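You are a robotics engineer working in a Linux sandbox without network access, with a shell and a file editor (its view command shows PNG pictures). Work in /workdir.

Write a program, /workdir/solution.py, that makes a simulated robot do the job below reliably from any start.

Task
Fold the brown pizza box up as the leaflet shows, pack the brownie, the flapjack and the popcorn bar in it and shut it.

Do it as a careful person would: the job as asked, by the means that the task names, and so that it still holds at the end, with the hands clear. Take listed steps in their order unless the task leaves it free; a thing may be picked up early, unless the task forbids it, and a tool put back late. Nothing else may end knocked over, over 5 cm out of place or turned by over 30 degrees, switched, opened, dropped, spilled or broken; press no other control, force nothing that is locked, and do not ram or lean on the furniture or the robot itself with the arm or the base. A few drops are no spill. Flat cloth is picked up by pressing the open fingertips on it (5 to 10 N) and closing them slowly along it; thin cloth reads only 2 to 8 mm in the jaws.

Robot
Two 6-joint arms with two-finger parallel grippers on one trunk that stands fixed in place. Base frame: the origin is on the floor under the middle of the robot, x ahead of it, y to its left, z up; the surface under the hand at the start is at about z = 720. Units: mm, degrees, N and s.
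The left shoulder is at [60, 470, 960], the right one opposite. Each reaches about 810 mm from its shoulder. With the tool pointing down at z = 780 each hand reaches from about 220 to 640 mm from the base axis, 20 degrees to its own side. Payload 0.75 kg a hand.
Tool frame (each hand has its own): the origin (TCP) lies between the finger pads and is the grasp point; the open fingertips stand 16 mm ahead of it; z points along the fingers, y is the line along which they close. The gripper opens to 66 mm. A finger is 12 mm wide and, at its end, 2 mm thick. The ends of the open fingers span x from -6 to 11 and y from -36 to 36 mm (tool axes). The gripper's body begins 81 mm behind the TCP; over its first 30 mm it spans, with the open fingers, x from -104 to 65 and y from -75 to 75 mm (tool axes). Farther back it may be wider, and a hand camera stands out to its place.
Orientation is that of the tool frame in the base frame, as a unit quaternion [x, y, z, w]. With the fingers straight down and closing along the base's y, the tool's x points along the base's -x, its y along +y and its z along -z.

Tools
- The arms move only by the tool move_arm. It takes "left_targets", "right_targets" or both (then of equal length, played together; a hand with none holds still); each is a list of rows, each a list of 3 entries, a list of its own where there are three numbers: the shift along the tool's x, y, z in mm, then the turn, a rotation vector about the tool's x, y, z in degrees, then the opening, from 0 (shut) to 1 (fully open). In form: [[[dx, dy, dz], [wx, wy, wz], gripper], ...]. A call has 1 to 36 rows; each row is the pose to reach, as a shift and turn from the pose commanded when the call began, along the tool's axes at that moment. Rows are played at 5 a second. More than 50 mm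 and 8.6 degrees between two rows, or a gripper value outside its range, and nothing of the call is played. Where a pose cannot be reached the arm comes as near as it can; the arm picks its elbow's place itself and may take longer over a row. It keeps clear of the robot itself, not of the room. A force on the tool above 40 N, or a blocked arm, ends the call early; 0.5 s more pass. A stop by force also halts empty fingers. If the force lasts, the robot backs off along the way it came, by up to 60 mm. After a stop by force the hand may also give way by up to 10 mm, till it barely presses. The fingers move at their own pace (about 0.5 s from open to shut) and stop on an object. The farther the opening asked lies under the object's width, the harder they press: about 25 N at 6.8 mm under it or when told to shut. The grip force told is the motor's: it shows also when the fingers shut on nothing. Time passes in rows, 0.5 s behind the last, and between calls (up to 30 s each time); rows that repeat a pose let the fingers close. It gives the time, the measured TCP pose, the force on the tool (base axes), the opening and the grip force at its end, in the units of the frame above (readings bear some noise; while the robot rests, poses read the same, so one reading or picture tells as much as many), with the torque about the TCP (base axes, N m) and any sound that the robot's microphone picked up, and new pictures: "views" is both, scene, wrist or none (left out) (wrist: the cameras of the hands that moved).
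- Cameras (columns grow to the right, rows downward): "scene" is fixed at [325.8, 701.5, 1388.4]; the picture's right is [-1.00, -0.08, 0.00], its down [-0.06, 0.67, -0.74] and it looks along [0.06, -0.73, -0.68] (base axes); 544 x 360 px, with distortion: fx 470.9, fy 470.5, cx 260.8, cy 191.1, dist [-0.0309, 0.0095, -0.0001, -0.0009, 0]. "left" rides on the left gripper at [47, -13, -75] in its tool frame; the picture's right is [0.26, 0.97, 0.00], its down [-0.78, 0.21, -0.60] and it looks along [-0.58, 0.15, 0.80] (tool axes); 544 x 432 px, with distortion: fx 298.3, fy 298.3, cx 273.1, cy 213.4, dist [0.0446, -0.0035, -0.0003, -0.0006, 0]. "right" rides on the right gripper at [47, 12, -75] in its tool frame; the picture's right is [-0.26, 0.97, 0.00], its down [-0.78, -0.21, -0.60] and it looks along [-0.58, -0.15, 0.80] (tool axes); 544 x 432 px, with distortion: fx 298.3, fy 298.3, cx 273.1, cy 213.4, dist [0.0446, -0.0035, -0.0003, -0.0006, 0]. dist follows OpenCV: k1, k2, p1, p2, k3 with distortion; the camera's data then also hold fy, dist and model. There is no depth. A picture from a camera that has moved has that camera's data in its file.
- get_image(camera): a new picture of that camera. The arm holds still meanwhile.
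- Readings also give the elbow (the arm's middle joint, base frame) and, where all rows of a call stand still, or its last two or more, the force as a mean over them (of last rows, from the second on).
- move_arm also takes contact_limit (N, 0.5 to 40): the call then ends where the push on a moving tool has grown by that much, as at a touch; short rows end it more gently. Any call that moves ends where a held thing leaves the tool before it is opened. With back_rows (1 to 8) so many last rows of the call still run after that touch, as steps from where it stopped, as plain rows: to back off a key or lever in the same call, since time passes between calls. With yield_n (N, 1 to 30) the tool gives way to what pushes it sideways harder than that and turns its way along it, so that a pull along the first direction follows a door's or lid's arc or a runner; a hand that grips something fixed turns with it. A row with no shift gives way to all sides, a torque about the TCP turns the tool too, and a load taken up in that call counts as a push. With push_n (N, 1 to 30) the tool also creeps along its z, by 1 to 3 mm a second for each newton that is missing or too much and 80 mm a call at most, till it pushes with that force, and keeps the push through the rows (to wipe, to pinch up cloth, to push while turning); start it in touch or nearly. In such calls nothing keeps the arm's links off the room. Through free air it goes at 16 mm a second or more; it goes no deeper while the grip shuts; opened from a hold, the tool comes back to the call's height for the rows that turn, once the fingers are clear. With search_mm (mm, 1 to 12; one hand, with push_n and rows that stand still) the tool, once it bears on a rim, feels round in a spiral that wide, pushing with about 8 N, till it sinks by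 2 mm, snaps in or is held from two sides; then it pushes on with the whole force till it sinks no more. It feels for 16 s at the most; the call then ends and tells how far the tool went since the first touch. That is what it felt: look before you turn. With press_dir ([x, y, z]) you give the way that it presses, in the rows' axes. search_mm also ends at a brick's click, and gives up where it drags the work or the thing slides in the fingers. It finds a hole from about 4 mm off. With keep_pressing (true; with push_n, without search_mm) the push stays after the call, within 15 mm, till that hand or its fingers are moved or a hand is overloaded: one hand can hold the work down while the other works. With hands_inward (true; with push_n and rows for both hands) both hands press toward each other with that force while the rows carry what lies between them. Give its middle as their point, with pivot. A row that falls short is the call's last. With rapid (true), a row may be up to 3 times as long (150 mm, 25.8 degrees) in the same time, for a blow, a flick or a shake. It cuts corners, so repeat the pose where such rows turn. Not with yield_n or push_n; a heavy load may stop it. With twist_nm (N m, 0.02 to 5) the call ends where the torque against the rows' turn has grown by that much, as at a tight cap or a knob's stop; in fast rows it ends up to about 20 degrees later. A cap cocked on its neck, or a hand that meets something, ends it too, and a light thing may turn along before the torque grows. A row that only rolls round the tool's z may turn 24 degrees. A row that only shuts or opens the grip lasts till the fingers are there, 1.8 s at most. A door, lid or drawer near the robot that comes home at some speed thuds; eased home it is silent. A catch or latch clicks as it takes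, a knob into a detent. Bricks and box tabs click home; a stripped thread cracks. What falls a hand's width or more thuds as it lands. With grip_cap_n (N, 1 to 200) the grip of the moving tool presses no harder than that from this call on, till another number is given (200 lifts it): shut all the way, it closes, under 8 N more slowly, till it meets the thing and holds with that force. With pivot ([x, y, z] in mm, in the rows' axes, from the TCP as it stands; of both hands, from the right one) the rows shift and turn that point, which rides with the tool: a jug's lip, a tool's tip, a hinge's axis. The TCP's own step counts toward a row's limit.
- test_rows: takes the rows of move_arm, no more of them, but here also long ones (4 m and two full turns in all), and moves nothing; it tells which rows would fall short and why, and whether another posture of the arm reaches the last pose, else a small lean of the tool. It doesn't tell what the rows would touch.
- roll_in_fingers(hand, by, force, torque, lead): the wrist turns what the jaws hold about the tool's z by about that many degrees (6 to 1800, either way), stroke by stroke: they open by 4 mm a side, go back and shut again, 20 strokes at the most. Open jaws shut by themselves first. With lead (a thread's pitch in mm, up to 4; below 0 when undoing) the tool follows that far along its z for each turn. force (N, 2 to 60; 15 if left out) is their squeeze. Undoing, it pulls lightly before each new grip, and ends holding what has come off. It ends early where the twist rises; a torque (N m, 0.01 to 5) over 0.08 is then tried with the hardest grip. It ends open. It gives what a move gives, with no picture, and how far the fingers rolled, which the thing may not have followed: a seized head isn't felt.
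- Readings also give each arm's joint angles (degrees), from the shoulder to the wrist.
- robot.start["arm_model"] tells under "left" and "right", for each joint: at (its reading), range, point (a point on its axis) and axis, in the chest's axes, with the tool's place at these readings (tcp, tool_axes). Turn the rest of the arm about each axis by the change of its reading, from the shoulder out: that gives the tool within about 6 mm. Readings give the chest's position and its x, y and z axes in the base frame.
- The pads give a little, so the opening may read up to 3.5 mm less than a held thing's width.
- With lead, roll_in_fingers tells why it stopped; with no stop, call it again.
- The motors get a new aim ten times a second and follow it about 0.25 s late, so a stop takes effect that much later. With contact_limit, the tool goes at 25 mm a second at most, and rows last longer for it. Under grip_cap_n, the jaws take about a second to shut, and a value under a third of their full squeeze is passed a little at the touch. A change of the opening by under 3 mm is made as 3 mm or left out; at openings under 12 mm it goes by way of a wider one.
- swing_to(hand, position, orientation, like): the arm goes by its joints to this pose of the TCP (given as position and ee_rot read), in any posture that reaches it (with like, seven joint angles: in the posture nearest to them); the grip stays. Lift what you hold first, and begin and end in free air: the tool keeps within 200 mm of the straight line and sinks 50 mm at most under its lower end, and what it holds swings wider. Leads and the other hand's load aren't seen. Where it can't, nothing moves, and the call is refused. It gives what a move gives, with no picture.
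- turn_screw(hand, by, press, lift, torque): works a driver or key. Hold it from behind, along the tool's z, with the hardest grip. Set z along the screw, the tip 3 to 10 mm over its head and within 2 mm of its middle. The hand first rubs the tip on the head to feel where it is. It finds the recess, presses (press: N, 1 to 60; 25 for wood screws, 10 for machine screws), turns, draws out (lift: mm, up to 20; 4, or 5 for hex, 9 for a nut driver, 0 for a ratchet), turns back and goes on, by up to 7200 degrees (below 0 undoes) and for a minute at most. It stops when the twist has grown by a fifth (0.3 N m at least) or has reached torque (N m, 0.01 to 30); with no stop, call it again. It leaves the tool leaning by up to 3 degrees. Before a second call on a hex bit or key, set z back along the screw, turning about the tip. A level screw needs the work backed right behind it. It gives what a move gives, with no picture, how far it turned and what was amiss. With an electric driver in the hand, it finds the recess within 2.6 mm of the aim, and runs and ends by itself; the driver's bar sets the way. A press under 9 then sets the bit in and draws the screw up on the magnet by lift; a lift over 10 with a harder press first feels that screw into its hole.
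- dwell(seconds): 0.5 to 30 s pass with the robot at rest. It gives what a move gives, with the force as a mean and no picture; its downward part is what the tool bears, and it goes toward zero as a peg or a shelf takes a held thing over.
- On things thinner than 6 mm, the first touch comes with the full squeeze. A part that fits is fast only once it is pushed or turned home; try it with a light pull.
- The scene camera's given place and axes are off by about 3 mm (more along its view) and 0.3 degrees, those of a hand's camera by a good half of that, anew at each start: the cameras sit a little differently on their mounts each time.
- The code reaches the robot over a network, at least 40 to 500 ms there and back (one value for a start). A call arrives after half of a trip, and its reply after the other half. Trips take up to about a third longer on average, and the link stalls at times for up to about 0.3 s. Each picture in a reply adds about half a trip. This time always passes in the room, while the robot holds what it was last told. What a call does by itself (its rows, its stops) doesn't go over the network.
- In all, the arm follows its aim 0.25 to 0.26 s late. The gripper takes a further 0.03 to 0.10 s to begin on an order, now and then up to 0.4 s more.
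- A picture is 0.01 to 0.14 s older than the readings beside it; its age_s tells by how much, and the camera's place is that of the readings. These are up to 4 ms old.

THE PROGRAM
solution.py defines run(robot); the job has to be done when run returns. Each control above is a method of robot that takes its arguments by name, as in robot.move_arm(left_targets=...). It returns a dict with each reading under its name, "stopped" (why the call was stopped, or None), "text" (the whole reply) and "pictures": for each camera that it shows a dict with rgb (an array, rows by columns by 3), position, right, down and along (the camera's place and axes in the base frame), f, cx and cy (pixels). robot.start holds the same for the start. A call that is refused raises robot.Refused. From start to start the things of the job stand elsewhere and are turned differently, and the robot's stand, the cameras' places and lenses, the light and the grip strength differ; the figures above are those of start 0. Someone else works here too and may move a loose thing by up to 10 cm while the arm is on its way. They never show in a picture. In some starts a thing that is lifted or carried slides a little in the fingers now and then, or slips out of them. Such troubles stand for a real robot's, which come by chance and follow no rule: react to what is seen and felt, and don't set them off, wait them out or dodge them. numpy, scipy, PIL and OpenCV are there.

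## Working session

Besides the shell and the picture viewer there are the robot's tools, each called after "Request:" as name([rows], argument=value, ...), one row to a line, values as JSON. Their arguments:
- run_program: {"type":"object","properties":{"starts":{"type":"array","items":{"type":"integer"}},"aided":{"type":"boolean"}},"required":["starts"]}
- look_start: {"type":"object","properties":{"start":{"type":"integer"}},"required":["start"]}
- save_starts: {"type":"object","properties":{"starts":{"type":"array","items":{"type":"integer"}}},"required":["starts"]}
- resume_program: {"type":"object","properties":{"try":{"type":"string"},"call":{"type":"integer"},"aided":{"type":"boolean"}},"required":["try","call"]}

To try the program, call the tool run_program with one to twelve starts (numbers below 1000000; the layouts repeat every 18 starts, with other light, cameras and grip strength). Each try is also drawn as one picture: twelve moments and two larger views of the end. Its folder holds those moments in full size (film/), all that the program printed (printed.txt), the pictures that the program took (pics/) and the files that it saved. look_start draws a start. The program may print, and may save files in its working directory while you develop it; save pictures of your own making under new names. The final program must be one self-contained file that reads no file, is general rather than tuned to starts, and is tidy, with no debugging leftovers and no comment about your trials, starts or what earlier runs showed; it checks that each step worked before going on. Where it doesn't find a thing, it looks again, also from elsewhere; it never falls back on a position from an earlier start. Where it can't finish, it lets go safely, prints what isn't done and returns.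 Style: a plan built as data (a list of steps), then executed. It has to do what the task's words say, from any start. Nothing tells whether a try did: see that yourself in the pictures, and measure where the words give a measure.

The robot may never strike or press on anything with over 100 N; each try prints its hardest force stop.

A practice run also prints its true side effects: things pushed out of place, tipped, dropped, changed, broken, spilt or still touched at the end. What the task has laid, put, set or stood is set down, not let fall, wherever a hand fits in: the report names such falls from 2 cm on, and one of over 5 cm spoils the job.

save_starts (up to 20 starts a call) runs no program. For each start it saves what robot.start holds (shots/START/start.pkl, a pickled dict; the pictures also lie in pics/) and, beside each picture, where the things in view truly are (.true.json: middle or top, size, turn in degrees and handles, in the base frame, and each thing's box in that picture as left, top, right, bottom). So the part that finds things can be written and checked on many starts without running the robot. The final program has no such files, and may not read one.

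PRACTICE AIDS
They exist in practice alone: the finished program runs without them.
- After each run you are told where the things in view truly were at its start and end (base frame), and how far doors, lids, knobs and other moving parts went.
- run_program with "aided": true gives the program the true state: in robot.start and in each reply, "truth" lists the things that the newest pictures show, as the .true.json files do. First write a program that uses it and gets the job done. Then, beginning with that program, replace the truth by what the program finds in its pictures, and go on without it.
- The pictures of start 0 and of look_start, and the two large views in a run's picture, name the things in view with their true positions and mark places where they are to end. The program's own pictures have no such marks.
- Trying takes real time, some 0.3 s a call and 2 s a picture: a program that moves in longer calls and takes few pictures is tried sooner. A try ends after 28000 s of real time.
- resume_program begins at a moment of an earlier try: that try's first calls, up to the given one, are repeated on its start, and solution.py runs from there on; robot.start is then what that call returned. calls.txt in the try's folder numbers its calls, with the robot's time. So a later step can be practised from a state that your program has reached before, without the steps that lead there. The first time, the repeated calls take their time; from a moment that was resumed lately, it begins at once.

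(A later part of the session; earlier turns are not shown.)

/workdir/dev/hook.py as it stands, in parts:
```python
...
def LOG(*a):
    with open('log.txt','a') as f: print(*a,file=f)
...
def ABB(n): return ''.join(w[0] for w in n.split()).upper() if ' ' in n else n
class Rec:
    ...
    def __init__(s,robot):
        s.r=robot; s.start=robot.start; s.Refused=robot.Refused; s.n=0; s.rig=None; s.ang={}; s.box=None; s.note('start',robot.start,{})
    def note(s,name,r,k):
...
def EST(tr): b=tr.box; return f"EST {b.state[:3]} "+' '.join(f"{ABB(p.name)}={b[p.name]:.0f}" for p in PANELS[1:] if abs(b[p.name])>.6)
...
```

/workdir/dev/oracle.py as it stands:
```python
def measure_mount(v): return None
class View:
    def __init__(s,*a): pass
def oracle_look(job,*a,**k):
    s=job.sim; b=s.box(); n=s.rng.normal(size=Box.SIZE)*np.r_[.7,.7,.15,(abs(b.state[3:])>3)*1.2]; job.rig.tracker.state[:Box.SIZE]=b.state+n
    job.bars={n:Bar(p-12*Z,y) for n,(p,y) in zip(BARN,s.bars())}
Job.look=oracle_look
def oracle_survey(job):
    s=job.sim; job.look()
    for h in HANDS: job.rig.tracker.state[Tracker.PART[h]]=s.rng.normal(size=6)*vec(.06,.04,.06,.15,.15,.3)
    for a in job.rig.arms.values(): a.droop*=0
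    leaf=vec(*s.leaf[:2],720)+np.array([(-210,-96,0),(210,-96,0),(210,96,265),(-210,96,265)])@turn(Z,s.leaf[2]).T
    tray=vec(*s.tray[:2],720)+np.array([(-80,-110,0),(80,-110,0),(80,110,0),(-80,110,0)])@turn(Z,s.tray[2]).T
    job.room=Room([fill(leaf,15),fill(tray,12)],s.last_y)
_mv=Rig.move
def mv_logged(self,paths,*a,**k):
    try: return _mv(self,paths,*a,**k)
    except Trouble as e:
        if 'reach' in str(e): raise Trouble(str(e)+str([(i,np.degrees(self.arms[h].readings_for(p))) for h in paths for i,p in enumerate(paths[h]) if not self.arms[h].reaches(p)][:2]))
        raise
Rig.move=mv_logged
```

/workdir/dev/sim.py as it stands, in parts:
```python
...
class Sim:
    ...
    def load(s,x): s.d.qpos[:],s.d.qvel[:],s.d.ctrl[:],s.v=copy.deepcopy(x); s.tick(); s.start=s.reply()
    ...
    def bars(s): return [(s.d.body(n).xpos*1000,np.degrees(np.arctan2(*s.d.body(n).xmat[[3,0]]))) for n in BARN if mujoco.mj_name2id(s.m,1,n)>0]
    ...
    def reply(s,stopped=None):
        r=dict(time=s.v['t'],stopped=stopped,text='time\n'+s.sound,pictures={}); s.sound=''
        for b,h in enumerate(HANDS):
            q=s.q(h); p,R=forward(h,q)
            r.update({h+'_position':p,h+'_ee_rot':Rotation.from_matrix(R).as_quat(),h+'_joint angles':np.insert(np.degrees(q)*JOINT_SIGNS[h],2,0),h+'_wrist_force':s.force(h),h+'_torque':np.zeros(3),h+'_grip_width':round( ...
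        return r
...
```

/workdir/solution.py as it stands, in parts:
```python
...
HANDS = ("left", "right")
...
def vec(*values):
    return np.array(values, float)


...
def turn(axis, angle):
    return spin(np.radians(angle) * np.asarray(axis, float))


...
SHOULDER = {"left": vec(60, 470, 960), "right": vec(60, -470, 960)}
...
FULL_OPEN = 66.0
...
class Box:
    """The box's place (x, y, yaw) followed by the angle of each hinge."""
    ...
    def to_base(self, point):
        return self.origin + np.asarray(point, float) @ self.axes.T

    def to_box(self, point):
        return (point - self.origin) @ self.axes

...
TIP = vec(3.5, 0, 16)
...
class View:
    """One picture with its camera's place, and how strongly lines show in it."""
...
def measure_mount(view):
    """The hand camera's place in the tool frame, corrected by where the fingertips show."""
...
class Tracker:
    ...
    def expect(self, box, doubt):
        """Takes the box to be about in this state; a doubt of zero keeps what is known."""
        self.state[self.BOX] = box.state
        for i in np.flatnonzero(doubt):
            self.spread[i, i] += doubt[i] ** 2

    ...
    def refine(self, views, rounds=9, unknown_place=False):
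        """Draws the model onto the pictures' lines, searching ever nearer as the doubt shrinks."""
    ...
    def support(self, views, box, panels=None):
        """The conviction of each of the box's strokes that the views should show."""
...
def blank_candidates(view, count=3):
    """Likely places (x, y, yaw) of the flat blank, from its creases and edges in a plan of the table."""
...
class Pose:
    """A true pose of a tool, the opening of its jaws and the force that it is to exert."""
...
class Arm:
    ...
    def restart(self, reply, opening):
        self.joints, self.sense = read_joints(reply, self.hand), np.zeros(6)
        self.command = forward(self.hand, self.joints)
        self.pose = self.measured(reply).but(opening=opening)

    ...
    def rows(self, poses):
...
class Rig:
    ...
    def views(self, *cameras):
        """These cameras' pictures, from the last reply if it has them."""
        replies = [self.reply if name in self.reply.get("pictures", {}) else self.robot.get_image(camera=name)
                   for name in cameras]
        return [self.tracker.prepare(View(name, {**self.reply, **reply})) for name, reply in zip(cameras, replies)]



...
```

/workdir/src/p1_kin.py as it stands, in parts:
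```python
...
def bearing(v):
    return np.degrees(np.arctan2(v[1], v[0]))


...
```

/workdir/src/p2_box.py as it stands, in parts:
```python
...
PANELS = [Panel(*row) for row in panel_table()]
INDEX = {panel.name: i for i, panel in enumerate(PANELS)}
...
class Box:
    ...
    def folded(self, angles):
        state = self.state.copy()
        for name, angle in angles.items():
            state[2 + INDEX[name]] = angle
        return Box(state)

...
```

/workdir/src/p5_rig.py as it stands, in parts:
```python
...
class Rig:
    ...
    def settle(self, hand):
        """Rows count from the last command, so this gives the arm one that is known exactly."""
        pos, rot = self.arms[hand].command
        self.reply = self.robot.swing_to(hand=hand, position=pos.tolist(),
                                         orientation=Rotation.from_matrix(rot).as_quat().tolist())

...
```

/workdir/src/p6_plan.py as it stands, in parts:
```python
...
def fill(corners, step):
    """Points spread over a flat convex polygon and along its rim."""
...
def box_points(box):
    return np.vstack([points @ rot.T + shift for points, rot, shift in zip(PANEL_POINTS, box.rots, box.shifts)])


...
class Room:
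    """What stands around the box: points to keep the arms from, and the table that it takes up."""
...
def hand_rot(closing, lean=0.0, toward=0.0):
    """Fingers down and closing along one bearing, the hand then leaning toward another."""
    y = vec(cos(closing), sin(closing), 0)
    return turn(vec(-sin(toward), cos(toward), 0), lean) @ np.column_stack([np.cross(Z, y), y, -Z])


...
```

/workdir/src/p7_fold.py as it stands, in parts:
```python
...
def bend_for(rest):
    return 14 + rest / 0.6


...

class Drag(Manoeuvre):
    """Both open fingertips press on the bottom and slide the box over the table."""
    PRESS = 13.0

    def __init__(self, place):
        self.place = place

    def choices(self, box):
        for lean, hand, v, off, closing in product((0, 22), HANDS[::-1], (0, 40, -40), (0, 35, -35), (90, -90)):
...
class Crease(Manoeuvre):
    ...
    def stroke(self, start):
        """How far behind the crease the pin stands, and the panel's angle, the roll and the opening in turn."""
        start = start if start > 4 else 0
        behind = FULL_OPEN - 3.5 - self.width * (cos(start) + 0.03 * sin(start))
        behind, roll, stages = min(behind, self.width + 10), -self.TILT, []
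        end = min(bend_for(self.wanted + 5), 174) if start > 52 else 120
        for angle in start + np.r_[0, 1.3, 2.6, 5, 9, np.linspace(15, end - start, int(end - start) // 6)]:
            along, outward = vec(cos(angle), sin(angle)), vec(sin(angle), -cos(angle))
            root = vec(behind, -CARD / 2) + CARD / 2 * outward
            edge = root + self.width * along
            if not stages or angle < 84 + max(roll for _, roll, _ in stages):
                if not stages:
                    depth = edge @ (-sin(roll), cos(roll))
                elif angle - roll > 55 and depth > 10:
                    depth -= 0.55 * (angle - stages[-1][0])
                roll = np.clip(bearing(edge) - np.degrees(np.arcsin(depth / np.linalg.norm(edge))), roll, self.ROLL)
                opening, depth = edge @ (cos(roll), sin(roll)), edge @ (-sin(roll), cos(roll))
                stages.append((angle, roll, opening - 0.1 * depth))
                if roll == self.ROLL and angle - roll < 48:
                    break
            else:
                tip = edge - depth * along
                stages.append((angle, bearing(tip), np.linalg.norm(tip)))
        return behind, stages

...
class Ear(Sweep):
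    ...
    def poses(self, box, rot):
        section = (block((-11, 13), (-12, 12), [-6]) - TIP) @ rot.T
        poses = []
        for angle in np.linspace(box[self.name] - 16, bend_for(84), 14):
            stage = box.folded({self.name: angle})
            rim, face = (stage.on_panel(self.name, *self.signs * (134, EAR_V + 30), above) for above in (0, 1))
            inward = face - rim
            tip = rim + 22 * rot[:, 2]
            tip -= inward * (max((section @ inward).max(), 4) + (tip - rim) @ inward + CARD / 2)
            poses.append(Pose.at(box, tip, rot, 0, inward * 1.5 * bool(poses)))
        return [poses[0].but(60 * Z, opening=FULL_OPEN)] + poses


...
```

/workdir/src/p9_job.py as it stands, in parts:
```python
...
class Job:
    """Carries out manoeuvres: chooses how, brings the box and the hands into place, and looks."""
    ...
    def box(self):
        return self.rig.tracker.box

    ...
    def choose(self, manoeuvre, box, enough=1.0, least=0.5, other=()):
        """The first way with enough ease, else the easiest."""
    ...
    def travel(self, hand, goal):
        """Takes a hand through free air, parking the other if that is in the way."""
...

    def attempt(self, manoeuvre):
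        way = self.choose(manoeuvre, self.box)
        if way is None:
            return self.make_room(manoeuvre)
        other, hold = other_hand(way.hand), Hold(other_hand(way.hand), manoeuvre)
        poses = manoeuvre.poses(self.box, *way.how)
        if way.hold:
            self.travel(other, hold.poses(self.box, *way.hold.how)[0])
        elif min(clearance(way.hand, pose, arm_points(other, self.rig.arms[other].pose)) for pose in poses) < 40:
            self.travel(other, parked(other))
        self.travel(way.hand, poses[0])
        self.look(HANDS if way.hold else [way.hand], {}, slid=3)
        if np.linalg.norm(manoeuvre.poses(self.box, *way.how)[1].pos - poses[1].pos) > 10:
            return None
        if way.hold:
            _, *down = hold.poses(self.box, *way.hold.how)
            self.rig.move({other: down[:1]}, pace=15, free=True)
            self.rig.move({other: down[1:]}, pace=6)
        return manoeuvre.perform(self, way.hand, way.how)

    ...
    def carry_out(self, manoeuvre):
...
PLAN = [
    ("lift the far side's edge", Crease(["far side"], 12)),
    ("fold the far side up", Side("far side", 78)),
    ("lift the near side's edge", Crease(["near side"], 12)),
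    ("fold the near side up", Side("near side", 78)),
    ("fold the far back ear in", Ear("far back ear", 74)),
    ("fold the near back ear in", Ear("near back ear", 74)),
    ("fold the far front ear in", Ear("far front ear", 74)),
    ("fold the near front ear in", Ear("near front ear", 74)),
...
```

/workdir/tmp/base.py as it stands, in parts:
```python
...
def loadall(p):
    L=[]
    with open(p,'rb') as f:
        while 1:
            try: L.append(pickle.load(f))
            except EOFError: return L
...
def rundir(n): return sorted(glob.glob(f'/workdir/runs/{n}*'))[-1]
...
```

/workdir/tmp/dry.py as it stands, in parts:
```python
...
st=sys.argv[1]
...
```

View /workdir/tmp/a.png

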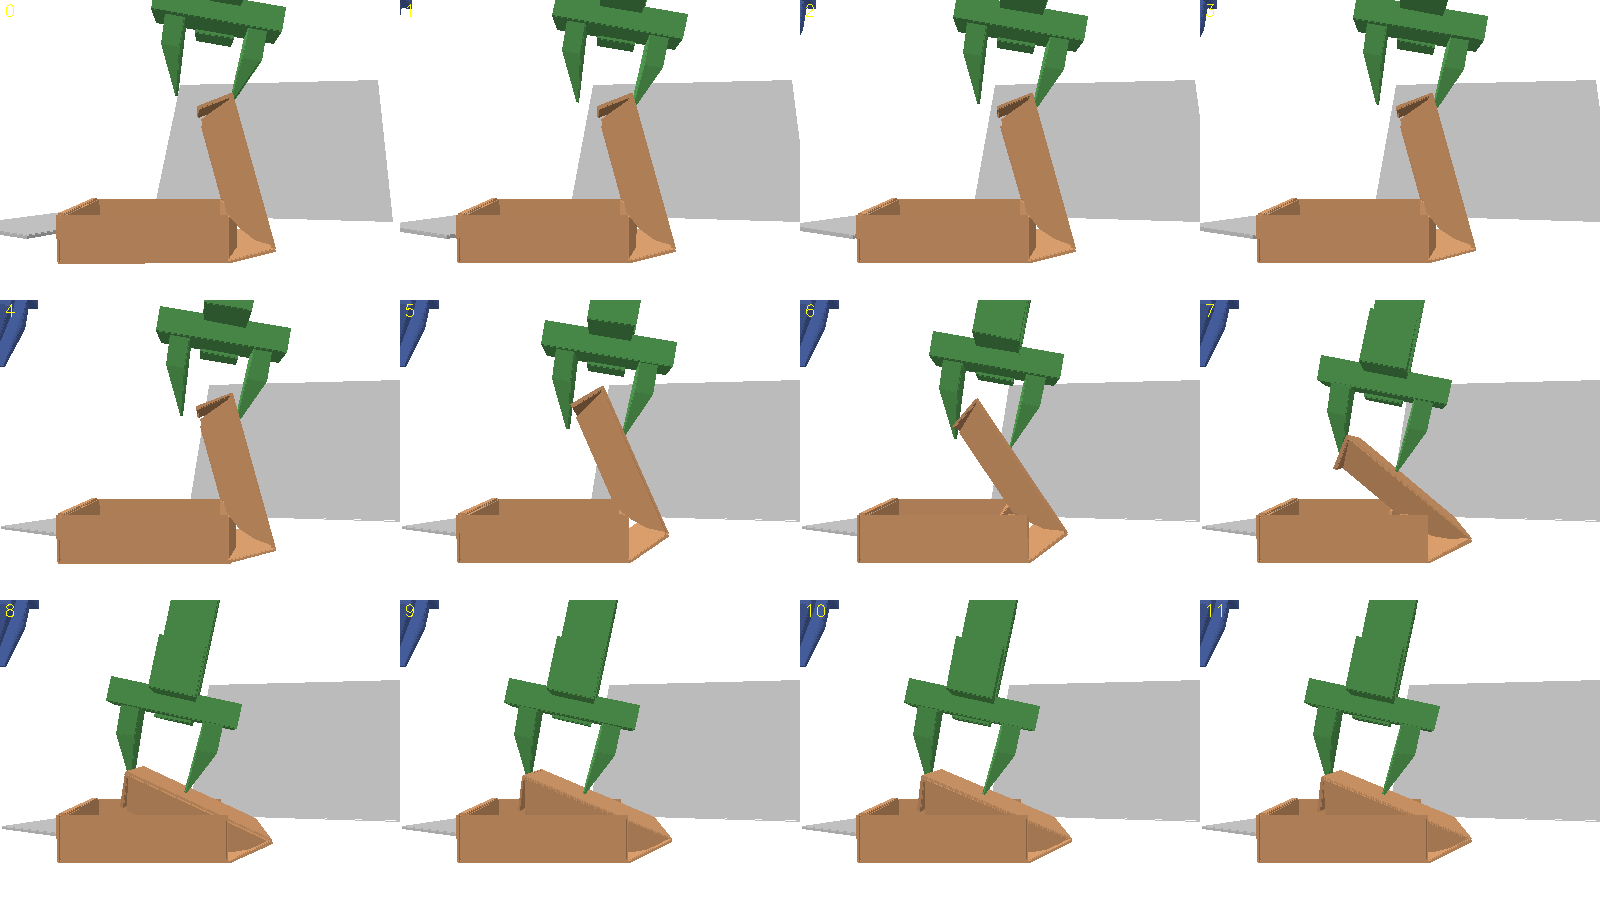

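```bash
cd /workdir && export OMP_NUM_THREADS=1
python3 - <<'E'
s=open('/workdir/src/p7_fold.py').read()
s=s.replace('''        for angle in np.linspace(box[self.name] - 16, bend_for(84), 14):
            stage = box.folded({self.name: angle})
''','''        side = PANELS[INDEX[self.name]].parent
        for angle in np.linspace(box[self.name] - 16, bend_for(self.wanted + 7), 14):
            stage = box.folded({self.name: angle, side: box[side] - np.interp(angle, (100, 160), (0, 9))})
''')
open('/workdir/src/p7_fold.py','w').write(s)
s=open('/workdir/src/p9_job.py').read()
s=s.replace('back ear", 74)','back ear", 86)').replace('front ear", 74)','front ear", 78)').replace('side", 78)','side", 74)')
open('/workdir/src/p9_job.py','w').write(s)
E
time python3 dev/loc.py 0,9 2>&1 | tail -30
```

```text
0: 740s (91) FS=16, FS=73, FS=76, drag[390. -85. 187.], NS=16, NS=76, FBE=78, FBE=89, NBE=87, FFE=85, NFE=77, NFE=83, drag[355. -54. 188.], top=2 inner=4, top=5 inner=7, inner=11, front=90 top=89 inner=90 NS=90 NFE=90 FS=90 FFE=90, NW=23, NW=33, NW=57, NW=86, -, - HIT['leaflet/far wing:1'], - HIT['leaflet/far wing:1'], - HIT['leaflet/far wing:2'], - HIT['leaflet/far wing:1'], - HIT['leaflet/far wing:1'], !a move was cut short (force), - HIT['leaflet/far wing:1'], - HIT['leaflet/far wing:1'], - HIT['leaflet/far wing:1'], FAILED 10
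9: 616s (99) FS=17, FS=70, FS=73, FS=75, NS=10, NS=22, NS=76, FBE=84, FBE=89, drag[383. -87. 173.], NBE=88, FFE=55, FFE=74, FFE=82, NFE=79, drag[ 362. -121.  174.], drag[ 353. -128.  175.], drag[ 349. -128.  175.], drag[ 347. -126.  176.], drag[ 346. -126.  176.], drag[ 346. -125.  176.], drag[ 345. -124.  176.], drag[ 345. -124.  176.], drag[ 344. -124.  176.], drag[ 344. -124.  176.], drag[ 344. -124.  176.], drag[ 344. -123.  176.], drag[ 343. -124.  176.], drag[ 343. -123.  176.], FAILED 8
real	1m40.796s
user	3m2.192s
sys	0m0.194s
```

```bash
cd /workdir && export OMP_NUM_THREADS=1; python3 - <<'E'
s=open('/workdir/src/p7_fold.py').read()
s=s.replace('''class Drag(Manoeuvre):''','''class Look(Manoeuvre):
    """Aims a hand's camera at a point, about along a bearing, with the fingertips at a given height."""

    def __init__(self, hand, target, height, toward):
        self.hand, self.target, self.height, self.toward = hand, target, height, toward

    def choices(self, box):
        home = bearing(SHOULDER[self.hand] - self.target)
        for lean, off in product((0, 20, 35), (0, 30, -30, 60, -60, 100, -100)):
            yield self.hand, (hand_rot(self.toward + off + 90, lean, home),)

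    def poses(self, box, rot):
        sight = rot @ (-0.5, 0, 1)
        return [Pose(self.target + sight * self.height / sight[2] - rot @ TIP, rot, FULL_OPEN)]


class Drag(Manoeuvre):''')
s=s.replace("end = min(bend_for(self.wanted + 5), 174) if start > 52 else 120","end = 120 if start < 52 else 171 if start < 80 else 179")
open('/workdir/src/p7_fold.py','w').write(s)
s=open('/workdir/src/p9_job.py').read()
s=s.replace('''    def attempt(self, manoeuvre):''','''    def visit(self, hand, target, height, toward):
        way = self.choose(Look(hand, target, height, toward), self.box)
        if way:
            self.travel(hand, Look(hand, target, height, toward).poses(self.box, *way.how)[0])
        return bool(way)

    def attempt(self, manoeuvre):''')
open('/workdir/src/p9_job.py','w').write(s)
open('/workdir/dev/aided.py','w').write('''
# ---- aided stand-ins for vision
def DUMP(**d):
    with open('looks.pkl','ab') as f: pickle.dump(d,f)
def aided_look(job,cameras,ranges,slid):
    rec,tr=job.rig.robot,job.rig.tracker; n0=rec.n; pri=tr.state.copy(),tr.spread.copy(); base=rec.last_full
    vs=job.rig.views(*cameras,*(['scene'] if ranges and SCENE else []))
    vs=[v for v in vs if v.name in HANDS]
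    b=tr.box.folded(rec.ang); st=b.state.copy(); tru=rec.box+job.bias
    if slid>5 and np.linalg.norm((st[:3]-tru)*(1,1,2))>2: st[:3]=tru
    tr.expect(Box(st),np.r_[min(slid,4),min(slid,4),min(slid,4)/4,[3*(p.name in ranges)+1*(abs(b[p.name])>1) for p in PANELS[1:]]]); tr.refine(vs)
    sup=tr.support(vs,tr.box); LOG('     ',EST(tr),'sup %.2f/%d'%(sup.mean(),len(sup)))
    if sup.mean()>.6: job.bias+=.4*(tr.box.state[:3]-rec.box-job.bias)
    DUMP(base=base,calls=list(range(n0+1,rec.n+1)),cameras=cameras,ranges=ranges,slid=slid,prior=pri,post=(tr.state.copy(),tr.spread.copy()),ang=dict(rec.ang),box=rec.box,mounts=tr.mounts,tag=Rec.tag,things=copy.deepcopy(rec.things),bias=job.bias.copy(),arms={h:(a.droop,a.most_force) for h,a in job.rig.arms.items()})
    tr.state[tr.BOX]=tr.box.folded(rec.ang).state
    for n in BAR_NAMES:
        if n in rec.things: t=rec.things[n]; job.bars[n]=Bar(vec(*t['centre'])-12*Z+np.r_[job.bias[:2],0],t['yaw'])
def aided_room(job,last_y):
    T=job.rig.robot.things; S=[]
    if 'leaflet' in T: t=T['leaflet']; S.append(fill(vec(*t['centre'][:2],720)+np.array([(-210,-96,0),(210,-96,0),(210,96,265),(-210,96,265)])@turn(Z,t['yaw']).T,15))
    t=T.get('small baking tray') or T['flapjack']; S.append(fill(vec(*t['centre'][:2],720)+np.array([(-80,-110,0),(80,-110,0),(80,110,0),(-80,110,0)])@turn(Z,t['yaw']).T,12))
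    job.room=Room(S,last_y); LOG('room',last_y,[(n,T[n]['centre'],T[n]['yaw']) for n in T if n[:4] in('leaf','smal')])
def aided_survey(job):
    rig=job.rig; tr=rig.tracker; job.bias=np.zeros(3)
    for h,p in(('left',vec(340,230,950)),('right',vec(330,-150,960))):
        a=rig.arms[h]; c=a.command=(p,hand_rot(90,15,0)); rig.settle(h); a.restart(rig.reply,66); a.command=c
    v,_=rig.views('right','left'); best=[]
    for c in blank_candidates(v):
        t=copy.deepcopy(tr); t.expect(Box(np.r_[c,np.zeros(14)]),[5,5,2]); t.refine([v],unknown_place=True); best.append((t.support([v],t.box).sum(),t))
    tr.__dict__.update(max(best,key=lambda b:b[0])[1].__dict__); LOG([b[0] for b in best],EST(tr))
    aided_room(job,box_points(job.box)[:,1].min()-10)
    for h,p,height,toward in(('right',(0,130,0),170,-60),('right',(0,40,0),130,80),('right',(-20,120,0),90,10),('left',(0,-90,0),160,-90),('left',(0,-110,0),110,-10),('left',(0,-120,0),80,-140)):
        if job.visit(h,job.box.to_base(p),height,toward): job.look([h],{},0.1)
Job.look=aided_look; SCENE=True
_attempt=Job.attempt
def attempt_logged(job,m):
    t=time.process_time(); n=job.rig.robot.n; before=dict(job.rig.robot.ang)
    try: _attempt(job,m)
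    except Trouble as e:
        OUT(n,'!',e)
        if 'no room' in str(e): raise KeyError('no room')
        raise
    r=job.rig.robot
    OUT(f'{n}-{r.n}',type(m).__name__,r.box,' '.join(f'{ABB(k)}={a:.0f}' for k,a in r.ang.items() if abs(a-before.get(k,0))>1.5),getattr(m,'place',''),[job.box.to_box(b.origin).round().tolist() for b in job.bars.values()] if isinstance(m,Pack) else '')
Job.attempt=attempt_logged
def OUT(*a):
    LOG('==',*a)
    with open('out.txt','a') as f: print(*a,file=f)
def run(robot):
    rec=Rec(robot); job=Job(rec); rec.rig=job.rig; Rec.tag='survey'
    if RESUME:
        d=pickle.loads(RESUME); tr=job.rig.tracker; tr.state,tr.spread=d['post']; tr.mounts=d['mounts']; job.bias=d['bias']; rec.things={**d['things'],**rec.things}; rec.ang={**d['ang'],**rec.ang}; rec.box=d['box']
        for h,a in job.rig.arms.items(): a.restart(robot.start,66); a.droop=d['arms'][h][0]; a.rows([a.pose]); job.rig.settle(h)
        aided_room(job,d['last_y']); job.look(HANDS,{},20)
    else: aided_survey(job)
    for i in range(*STEPS):
        Rec.tag=f's{i}'; OUT(f'STEP {i} at call {rec.n} t{job.rig.reply["time"]:.0f}')
        if not job.carry_out(PLAN[i][1]): OUT('FAILED',i); print('FAILED',i); break
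''')
s=open('/workdir/dev/hook.py').read()
s=s.replace("s.box=None;","s.box=None; s.things={}; s.last_full=0;")
s=s.replace("        o=''\n","        o=''\n        if 'left_position' in r: s.last_full=s.n\n        for t in r.get('pictures') and r.get('truth') or []: s.things[t['name']]=t\n")
open('/workdir/dev/hook.py','w').write(s)
open('/workdir/dev/mk.py','w').write('''# mk.py aided FROM TO [RUN CALL]  : builds solution.py
import sys,glob,pickle
A=sys.argv[1:]; src=''.join(open(f).read() for f in sorted(glob.glob('/workdir/src/p*.py'))); res=None; extra=''
if len(A)>3:
    exec(open('/workdir/tmp/base.py').read()); d=rundir(A[3]); L=[l for l in loadall(d+'/looks.pkl') if l['base']<=int(A[4])][-1]
    L['last_y']=float([l for l in open(d+'/log.txt') if l.startswith('room')][0].split()[1]); L.pop('prior'); res=pickle.dumps(L); print('resume from look at',L['base'],L['tag'])
    extra='_V=View\\nclass View(_V):\\n    def __init__(s,n,r):\\n        if n in r.get("pictures",{}): _V.__init__(s,n,r)\\ndef measure_mount(v): pass\\n'
src+=f'\\nRESUME={res!r}\\nSTEPS=({A[1]},{A[2]})\\n'+extra+''.join(open(f'/workdir/dev/{n}.py').read() for n in('hook',A[0],'tail'))
open('/workdir/solution.py','w').write(src); compile(src,'s','exec')
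''')
E
python3 dev/mk.py aided 0 10; cat tmp/dry.py | head -30; python3 - <<'E'
import json
for s in (0,5):
  for t in json.load(open(f'/workdir/shots/{s}/pics/000_right.true.json'))['things']:
    if t['name'][:5] in('leafl','small','flapj'): print(t)
E
```

```text
# mock dry run: kinematics only, vision replaced by the truth
import sys,os,pickle,json,numpy as np
from scipy.spatial.transform import Rotation as Rot
st=sys.argv[1]
class Mock:
    class Refused(Exception): pass
    def __init__(s):
        s.start=pickle.load(open(f'/workdir/shots/{st}/start.pkl','rb')); s.start['truth']=[t for c in('scene','left','right') for t in json.load(open(f'/workdir/shots/{st}/pics/000_{c}.true.json'))['things']]
        s.s=dict(s.start); s.s['text']='time'; s.s['stopped']=None; s.rows=0; s.calls=0
    def put(s,h,p,R):
        s.s[h+'_position']=list(p); s.s[h+'_ee_rot']=R.as_quat()
        s.s[h+'_joint angles']=np.insert(np.degrees(M['inverse'](h,np.array(p),R.as_matrix()))*([-1,1,1,-1,1,-1] if h=='left' else 1),2,0)
    def swing_to(s,hand,position,orientation): s.put(hand,position,Rot.from_quat(orientation)); return dict(s.s)
    def get_image(s,camera): return dict(s.s)
    def move_arm(s,**k):
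        for h in('left','right'):
            if h+'_targets' in k:
                T=k[h+'_targets']; d,w,g=T[-1]; R=Rot.from_quat(s.s[h+'_ee_rot']); n=len(T)
                for a,b in zip([[[0,0,0],[0,0,0],0]]+T,T):
                    assert np.linalg.norm(np.subtract(a[0],b[0]))<50 and np.degrees((Rot.from_rotvec(a[1],degrees=True).inv()*Rot.from_rotvec(b[1],degrees=True)).magnitude())<8.6,('row too long',a,b)
                s.put(h,s.s[h+'_position']+R.apply(d),R*Rot.from_rotvec(w,degrees=True)); s.s[h+'_grip_width']=round(66*g,1)
        s.rows+=n; s.calls+=1
        return dict(s.s)
os.makedirs('/tmp/dry',exist_ok=True); os.chdir('/tmp/dry'); os.system('rm -f /tmp/dry/*')
M={}; exec(compile(open('/workdir/solution.py').read(),'solution.py','exec'),M); m=Mock()
t=[t for t in m.start['truth'] if t['name']=='brown pizza box'][0]
M['blank_candidates']=lambda v:[np.r_[t['centre'][:2],t['yaw']%360]]; M['Tracker'].refine=lambda *a,**k:None
try: M['run'](m)
except M['Trouble'] as e: print('TROUBLE',e,getattr(M['Arm'],'last_miss',''))
print('dry ok',m.calls,'calls',m.rows/5,'s')
{'name': 'flapjack', 'centre': [511.0, 232.0, 736.0], 'size': [118.0, 38.0, 24.0], 'yaw': -123.0, 'tilt': 0, 'foot_top_z': [724.0, 748.0]}
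{'name': 'small baking tray', 'centre': [511.0, 232.0, 723.0], 'size': [160.0, 220.0, 7.0], 'yaw': -121.0, 'tilt': 0, 'foot_top_z': [720.0, 727.0], 'box': [537, 96, 553, 116]}
{'name': 'flapjack', 'centre': [380.0, 195.0, 736.0], 'size': [118.0, 38.0, 24.0], 'yaw': 131.0, 'tilt': 0, 'foot_top_z': [724.0, 748.0]}
{'name': 'leaflet', 'centre': [620.0, -257.0, 853.0], 'size': [420.0, 193.0, 265.0], 'yaw': -96.0, 'tilt': 0, 'foot_top_z': [720.0, 985.0], 'box': [52, 188, 517, 439]}
```

```bash
cd /workdir && export OMP_NUM_THREADS=1; time python3 tmp/dry.py 5; tail -5 /tmp/dry/log.txt | cut -c1-200; head -5 /tmp/dry/out.txt
```

```text
FAILED 0
dry ok 91 calls 169.6 s
92 t0 s0 mov r15: e[ 15.4  -3.8 -11.1] F[ 0. -0. -0.] T-0.02 g49.2/0.0  TRUE [291.0, -183.0, 721.0] 200.0 t0  
93 t0 s0 mov r15: e[-3.4 -1.5  3.7] F[ 0. -0. -0.] T-0.02 g66.0/0.0  TRUE [291.0, -183.0, 721.0] 200.0 t0  
      EST [ 291. -183.  200.]  sup 0.22/44
== 87-93 Crease [ 291. -183.  200.]   
== FAILED 0
STEP 0 at call 8 t0
8-15 Crease [ 291. -183.  200.]   
15-21 Crease [ 291. -183.  200.]   
21-27 Crease [ 291. -183.  200.]   
27-33 Crease [ 291. -183.  200.]   
real	0m7.226s
user	0m5.976s
sys	0m0.828s
```

Request:
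run_program(starts=[0,9,5,12], aided=true)

```text
start 0: the program ran to its end; ended at 352 s after 182 calls; force stops 0; side effects: none; picture: runs/021_start0/film.png
truly, at the start (base frame, mm): brown pizza box middle [369.0, -119.0, 721.0], turned -165.0 degrees; brownie middle [451.0, 268.0, 736.0], turned -119.0 degrees; brown pizza box inside top [370.0, -121.0, 723.0], turned -165.0 degrees; flapjack middle [511.0, 232.0, 736.0], turned -123.0 degrees; popcorn bar middle [571.0, 196.0, 736.0], turned -120.0 degrees; brown pizza box front wall middle [339.0, -7.0, 721.0], turned to -0.0 degrees (shut 90.0, open 0.0); brown pizza box wall top middle [331.0, 20.0, 721.0], turned to -0.0 degrees (shut 90.0, open 0.0); brown pizza box right side middle [262.0, -149.0, 721.0], turned to 0.0 degrees (shut 90.0, open 0.0); brown pizza box right front ear middle [231.0, -35.0, 721.0], turned to -0.0 degrees (shut 90.0, open 0.0); brown pizza box inner wall middle [324.0, 46.0, 721.0], turned to 0.0 degrees (shut 90.0, open 0.0); brown pizza box left side middle [477.0, -90.0, 721.0], turned to 0.0 degrees (shut 90.0, open 0.0); brown pizza box left front ear middle [445.0, 23.0, 721.0], turned to -0.0 degrees (shut 90.0, open 0.0); brown pizza box back wall middle [400.0, -231.0, 721.0], turned to -0.0 degrees (shut 90.0, open 0.0); brown pizza box right back ear middle [293.0, -260.0, 721.0], turned to 0.0 degrees (shut 90.0, open 0.0); brown pizza box left back ear middle [507.0, -202.0, 721.0], turned to 0.0 degrees (shut 90.0, open 0.0); small baking tray middle [511.0, 232.0, 723.0], turned -121.0 degrees
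truly, at the end (base frame, mm): brown pizza box middle [412.0, -64.0, 721.0], turned -174.0 degrees; brownie middle [451.0, 268.0, 736.0], turned -119.0 degrees; brown pizza box inside top [413.0, -66.0, 723.0], turned -174.0 degrees; flapjack middle [511.0, 232.0, 736.0], turned -123.0 degrees; popcorn bar middle [571.0, 196.0, 736.0], turned -120.0 degrees; brown pizza box right side middle [302.0, -75.0, 726.0], turned to 11.4 degrees (shut 90.0, open 0.0); brown pizza box right front ear middle [291.0, 42.0, 727.0], turned to 0.4 degrees (shut 90.0, open 0.0); brown pizza box front wall middle [401.0, 51.0, 722.0], turned to 0.3 degrees (shut 90.0, open 0.0); brown pizza box back wall middle [424.0, -180.0, 721.0], turned to 0.0 degrees (shut 90.0, open 0.0); brown pizza box wall top middle [398.0, 79.0, 722.0], turned to -0.1 degrees (shut 90.0, open 0.0); brown pizza box left side middle [506.0, -55.0, 745.0], turned to 73.1 degrees (shut 90.0, open 0.0); brown pizza box inner wall middle [396.0, 106.0, 722.0], turned to -0.0 degrees (shut 90.0, open 0.0); brown pizza box left front ear middle [495.0, 62.0, 745.0], turned to -1.0 degrees (shut 90.0, open 0.0); brown pizza box left back ear middle [517.0, -170.0, 745.0], turned to -1.0 degrees (shut 90.0, open 0.0); brown pizza box lid middle [434.0, -291.0, 721.0], turned to -0.0 degrees (shut 90.0, open 0.0); small baking tray middle [511.0, 232.0, 723.0], turned -121.0 degrees
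truly, parts that move: brown pizza box front wall turns from 90 (shut) to 0 (open) degrees: -0 at the start, -0 to 0.3 on the way, 0.3 at the end; brown pizza box wall top turns from 90 (shut) to 0 (open) degrees: -0 at the start, -0.1 to -0 on the way, -0.1 at the end; brown pizza box right side turns from 90 (shut) to 0 (open) degrees: 0 at the start, 0 to 11.4 on the way, 11.4 at the end; brown pizza box right front ear turns from 90 (shut) to 0 (open) degrees: -0 at the start, -0 to 0.5 on the way, 0.4 at the end; brown pizza box inner wall turns from 90 (shut) to 0 (open) degrees: 0 at the start, 0 to 0 on the way, -0 at the end; brown pizza box left side turns from 90 (shut) to 0 (open) degrees: 0 at the start, 0 to 136.4 on the way, 73.1 at the end; brown pizza box left front ear turns from 90 (shut) to 0 (open) degrees: -0 at the start, -3.8 to -0 on the way, -1 at the end; brown pizza box back wall turns from 90 (shut) to 0 (open) degrees: -0 at the start, -0 to 0.1 on the way, 0 at the end
FAILED 2

start 9: the program ran to its end; ended at 270 s after 143 calls; force stops 0; side effects: none; picture: runs/021_start9/film.png
truly, at the start (base frame, mm): brown pizza box middle [382.0, -154.0, 721.0], turned 170.0 degrees; brownie middle [358.0, 233.0, 736.0], turned -87.0 degrees; brown pizza box inside top [381.0, -156.0, 723.0], turned 170.0 degrees; flapjack middle [428.0, 234.0, 736.0], turned -91.0 degrees; popcorn bar middle [498.0, 235.0, 736.0], turned -88.0 degrees; brown pizza box right side middle [272.0, -134.0, 721.0], turned to 0.0 degrees (shut 90.0, open 0.0); brown pizza box front wall middle [403.0, -40.0, 721.0], turned to -0.0 degrees (shut 90.0, open 0.0); brown pizza box right front ear middle [294.0, -19.0, 721.0], turned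 to -0.0 degrees (shut 90.0, open 0.0); brown pizza box wall top middle [408.0, -13.0, 721.0], turned to -0.0 degrees (shut 90.0, open 0.0); brown pizza box inner wall middle [413.0, 14.0, 721.0], turned to 0.0 degrees (shut 90.0, open 0.0); brown pizza box back wall middle [361.0, -269.0, 721.0], turned to -0.0 degrees (shut 90.0, open 0.0); brown pizza box right back ear middle [252.0, -248.0, 721.0], turned to 0.0 degrees (shut 90.0, open 0.0); brown pizza box left side middle [491.0, -174.0, 721.0], turned to 0.0 degrees (shut 90.0, open 0.0); brown pizza box left front ear middle [512.0, -59.0, 721.0], turned to -0.0 degrees (shut 90.0, open 0.0); brown pizza box left back ear middle [470.0, -288.0, 721.0], turned to 0.0 degrees (shut 90.0, open 0.0); brown pizza box lid middle [341.0, -378.0, 721.0], turned to 0.0 degrees (shut 90.0, open 0.0)
truly, at the end (base frame, mm): brown pizza box middle [371.0, -154.0, 721.0], turned 165.0 degrees; brownie middle [358.0, 233.0, 736.0], turned -87.0 degrees; brown pizza box inside top [370.0, -155.0, 723.0], turned 165.0 degrees; flapjack middle [428.0, 234.0, 736.0], turned -91.0 degrees; popcorn bar middle [498.0, 235.0, 736.0], turned -88.0 degrees; brown pizza box left side middle [478.0, -182.0, 722.0], turned to 0.3 degrees (shut 90.0, open 0.0); brown pizza box left front ear middle [508.0, -68.0, 722.0], turned to 0.1 degrees (shut 90.0, open 0.0); brown pizza box left back ear middle [449.0, -294.0, 722.0], turned to 0.1 degrees (shut 90.0, open 0.0); brown pizza box front wall middle [400.0, -41.0, 722.0], turned to 0.1 degrees (shut 90.0, open 0.0); brown pizza box back wall middle [341.0, -266.0, 721.0], turned to -0.0 degrees (shut 90.0, open 0.0); brown pizza box wall top middle [408.0, -14.0, 722.0], turned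 to -0.0 degrees (shut 90.0, open 0.0); brown pizza box inner wall middle [415.0, 12.0, 722.0], turned to -0.0 degrees (shut 90.0, open 0.0); brown pizza box right side middle [263.0, -125.0, 722.0], turned to 0.1 degrees (shut 90.0, open 0.0); brown pizza box left lid wing middle [410.0, -402.0, 722.0], turned to 0.1 degrees (shut 90.0, open 0.0); leaflet middle [701.0, -20.0, 853.0], turned -101.0 degrees; brown pizza box right front ear middle [293.0, -12.0, 722.0], turned to 0.0 degrees (shut 90.0, open 0.0)
truly, parts that move: brown pizza box right side turns from 90 (shut) to 0 (open) degrees: 0 at the start, 0 to 0.1 on the way, 0.1 at the end; brown pizza box front wall turns from 90 (shut) to 0 (open) degrees: -0 at the start, -0 to 0.1 on the way, 0.1 at the end; brown pizza box right front ear turns from 90 (shut) to 0 (open) degrees: -0 at the start, -0 to -0 on the way, 0 at the end; brown pizza box wall top turns from 90 (shut) to 0 (open) degrees: -0 at the start, -0 to -0 on the way, -0 at the end; brown pizza box inner wall turns from 90 (shut) to 0 (open) degrees: 0 at the start, 0 to 0 on the way, -0 at the end; brown pizza box back wall turns from 90 (shut) to 0 (open) degrees: -0 at the start, -0 to 0.1 on the way, -0 at the end; brown pizza box right back ear turns from 90 (shut) to 0 (open) degrees: 0 at the start, 0 to 0.2 on the way, 0.2 at the end; brown pizza box left side turns from 90 (shut) to 0 (open) degrees: 0 at the start, 0 to 3 on the way, 0.3 at the end
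FAILED 0

start 5: the program ran to its end; ended at 775 s after 327 calls; force stops 0; side effects: none; picture: runs/021_start5/film.png
truly, at the start (base frame, mm): brown pizza box middle [291.0, -183.0, 721.0], turned -160.0 degrees; brownie middle [431.0, 243.0, 736.0], turned 135.0 degrees; brown pizza box inside top [292.0, -184.0, 723.0], turned -160.0 degrees; flapjack middle [380.0, 195.0, 736.0], turned 131.0 degrees; popcorn bar middle [329.0, 147.0, 736.0], turned 134.0 degrees; brown pizza box left side middle [395.0, -144.0, 721.0], turned to 0.0 degrees (shut 90.0, open 0.0); brown pizza box left back ear middle [435.0, -253.0, 721.0], turned to 0.0 degrees (shut 90.0, open 0.0); brown pizza box back wall middle [331.0, -292.0, 721.0], turned to -0.0 degrees (shut 90.0, open 0.0); brown pizza box left front ear middle [355.0, -34.0, 721.0], turned to -0.0 degrees (shut 90.0, open 0.0); brown pizza box front wall middle [251.0, -74.0, 721.0], turned to -0.0 degrees (shut 90.0, open 0.0); leaflet middle [620.0, -257.0, 853.0], turned -96.0 degrees; brown pizza box wall top middle [241.0, -47.0, 721.0], turned to -0.0 degrees (shut 90.0, open 0.0); brown pizza box right side middle [187.0, -221.0, 721.0], turned to 0.0 degrees (shut 90.0, open 0.0); brown pizza box left lid wing middle [465.0, -364.0, 721.0], turned to 0.0 degrees (shut 90.0, open 0.0); brown pizza box right back ear middle [227.0, -330.0, 721.0], turned to 0.0 degrees (shut 90.0, open 0.0); brown pizza box lid middle [369.0, -396.0, 721.0], turned to 0.0 degrees (shut 90.0, open 0.0)
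truly, at the end (base frame, mm): brown pizza box middle [397.0, -162.0, 722.0], turned -179.0 degrees; brownie middle [431.0, 243.0, 736.0], turned 135.0 degrees; brown pizza box inside top [397.0, -164.0, 723.0], turned -179.0 degrees; flapjack middle [380.0, 195.0, 736.0], turned 131.0 degrees; popcorn bar middle [329.0, 147.0, 736.0], turned 134.0 degrees; brown pizza box right back ear middle [308.0, -279.0, 746.0], turned to 1.6 degrees (shut 90.0, open 0.0); brown pizza box front wall middle [395.0, -46.0, 722.0], turned to 0.9 degrees (shut 90.0, open 0.0); brown pizza box right front ear middle [302.0, -46.0, 745.0], turned to -3.6 degrees (shut 90.0, open 0.0); brown pizza box right side middle [305.0, -164.0, 746.0], turned to 77.5 degrees (shut 90.0, open 0.0); brown pizza box wall top middle [395.0, -18.0, 722.0], turned to -0.0 degrees (shut 90.0, open 0.0); brown pizza box inner wall middle [394.0, 9.0, 723.0], turned to -0.0 degrees (shut 90.0, open 0.0); brown pizza box back wall middle [399.0, -278.0, 721.0], turned to -0.0 degrees (shut 90.0, open 0.0); brown pizza box left front ear middle [493.0, -43.0, 743.0], turned to -0.8 degrees (shut 90.0, open 0.0); brown pizza box left side middle [495.0, -161.0, 743.0], turned to 62.6 degrees (shut 90.0, open 0.0); brown pizza box right lid wing middle [300.0, -394.0, 722.0], turned to 0.1 degrees (shut 90.0, open 0.0); brown pizza box left back ear middle [472.0, -249.0, 756.0], turned to 91.1 degrees (shut 90.0, open 0.0)
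truly, parts that move: brown pizza box left side turns from 90 (shut) to 0 (open) degrees: 0 at the start, 0 to 135.5 on the way, 62.6 at the end; brown pizza box left back ear turns from 90 (shut) to 0 (open) degrees: 0 at the start, -15.9 to 168.5 on the way, 91.1 at the end; brown pizza box back wall turns from 90 (shut) to 0 (open) degrees: -0 at the start, -0 to 0.2 on the way, -0 at the end; brown pizza box left front ear turns from 90 (shut) to 0 (open) degrees: -0 at the start, -2.1 to -0 on the way, -0.8 at the end; brown pizza box front wall turns from 90 (shut) to 0 (open) degrees: -0 at the start, -0 to 1.1 on the way, 0.9 at the end; brown pizza box wall top turns from 90 (shut) to 0 (open) degrees: -0 at the start, -0 to -0 on the way, -0 at the end; brown pizza box right side turns from 90 (shut) to 0 (open) degrees: 0 at the start, 0 to 142.2 on the way, 77.5 at the end; brown pizza box left lid wing turns from 90 (shut) to 0 (open) degrees: 0 at the start, 0 to 0.2 on the way, 0.2 at the end
FAILED 5

start 12: the program ran to its end; ended at 701 s after 348 calls; force stops 0; side effects: none; picture: runs/021_start12/film.png
truly, at the start (base frame, mm): brown pizza box middle [366.0, -72.0, 721.0], turned -162.0 degrees; brownie middle [421.0, 251.0, 736.0], turned 42.0 degrees; brown pizza box inside top [366.0, -74.0, 723.0], turned -162.0 degrees; flapjack middle [376.0, 305.0, 736.0], turned 38.0 degrees; popcorn bar middle [332.0, 358.0, 736.0], turned 41.0 degrees; small baking tray middle [376.0, 305.0, 723.0], turned 40.0 degrees; brown pizza box front wall middle [330.0, 39.0, 721.0], turned to -0.0 degrees (shut 90.0, open 0.0); brown pizza box wall top middle [322.0, 65.0, 721.0], turned to -0.0 degrees (shut 90.0, open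 0.0); brown pizza box inner wall middle [313.0, 91.0, 721.0], turned to 0.0 degrees (shut 90.0, open 0.0); brown pizza box left side middle [472.0, -38.0, 721.0], turned to 0.0 degrees (shut 90.0, open 0.0); brown pizza box right side middle [260.0, -106.0, 721.0], turned to 0.0 degrees (shut 90.0, open 0.0); brown pizza box left front ear middle [435.0, 74.0, 721.0], turned to -0.0 degrees (shut 90.0, open 0.0); brown pizza box right front ear middle [224.0, 6.0, 721.0], turned to -0.0 degrees (shut 90.0, open 0.0); brown pizza box back wall middle [402.0, -183.0, 721.0], turned to -0.0 degrees (shut 90.0, open 0.0); brown pizza box left back ear middle [507.0, -148.0, 721.0], turned to 0.0 degrees (shut 90.0, open 0.0); brown pizza box right back ear middle [296.0, -216.0, 721.0], turned to 0.0 degrees (shut 90.0, open 0.0)
truly, at the end (base frame, mm): brown pizza box middle [430.0, -29.0, 721.0], turned -164.0 degrees; brownie middle [421.0, 251.0, 736.0], turned 42.0 degrees; brown pizza box inside top [431.0, -30.0, 723.0], turned -164.0 degrees; flapjack middle [377.0, 305.0, 736.0], turned 38.0 degrees; popcorn bar middle [332.0, 359.0, 736.0], turned 41.0 degrees; brown pizza box right back ear middle [375.0, -165.0, 746.0], turned to 1.2 degrees (shut 90.0, open 0.0); brown pizza box left side middle [522.0, -2.0, 744.0], turned to 68.1 degrees (shut 90.0, open 0.0); brown pizza box front wall middle [398.0, 83.0, 722.0], turned to 1.0 degrees (shut 90.0, open 0.0); brown pizza box left front ear middle [493.0, 111.0, 743.0], turned to -7.1 degrees (shut 90.0, open 0.0); brown pizza box right side middle [342.0, -54.0, 746.0], turned to 78.5 degrees (shut 90.0, open 0.0); brown pizza box wall top middle [391.0, 110.0, 722.0], turned to -0.1 degrees (shut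 90.0, open 0.0); brown pizza box back wall middle [462.0, -141.0, 721.0], turned to 0.0 degrees (shut 90.0, open 0.0); brown pizza box left back ear middle [522.0, -94.0, 754.0], turned to 90.5 degrees (shut 90.0, open 0.0); brown pizza box right front ear middle [306.0, 58.0, 745.0], turned to -7.9 degrees (shut 90.0, open 0.0); brown pizza box inner wall middle [383.0, 136.0, 723.0], turned to -0.0 degrees (shut 90.0, open 0.0); brown pizza box right lid wing middle [397.0, -278.0, 722.0], turned to 0.2 degrees (shut 90.0, open 0.0)
truly, parts that move: brown pizza box front wall turns from 90 (shut) to 0 (open) degrees: -0 at the start, -0 to 1.1 on the way, 1 at the end; brown pizza box wall top turns from 90 (shut) to 0 (open) degrees: -0 at the start, -0.1 to -0 on the way, -0.1 at the end; brown pizza box inner wall turns from 90 (shut) to 0 (open) degrees: 0 at the start, 0 to 0 on the way, -0 at the end; brown pizza box left side turns from 90 (shut) to 0 (open) degrees: 0 at the start, 0 to 144.7 on the way, 68.1 at the end; brown pizza box right side turns from 90 (shut) to 0 (open) degrees: 0 at the start, 0 to 144.8 on the way, 78.5 at the end; brown pizza box left front ear turns from 90 (shut) to 0 (open) degrees: -0 at the start, -21.8 to 0.1 on the way, -7.1 at the end; brown pizza box right front ear turns from 90 (shut) to 0 (open) degrees: -0 at the start, -22.6 to 0.5 on the way, -7.9 at the end; brown pizza box back wall turns from 90 (shut) to 0 (open) degrees: -0 at the start, -0 to 0.2 on the way, 0 at the end
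FAILED 5
```

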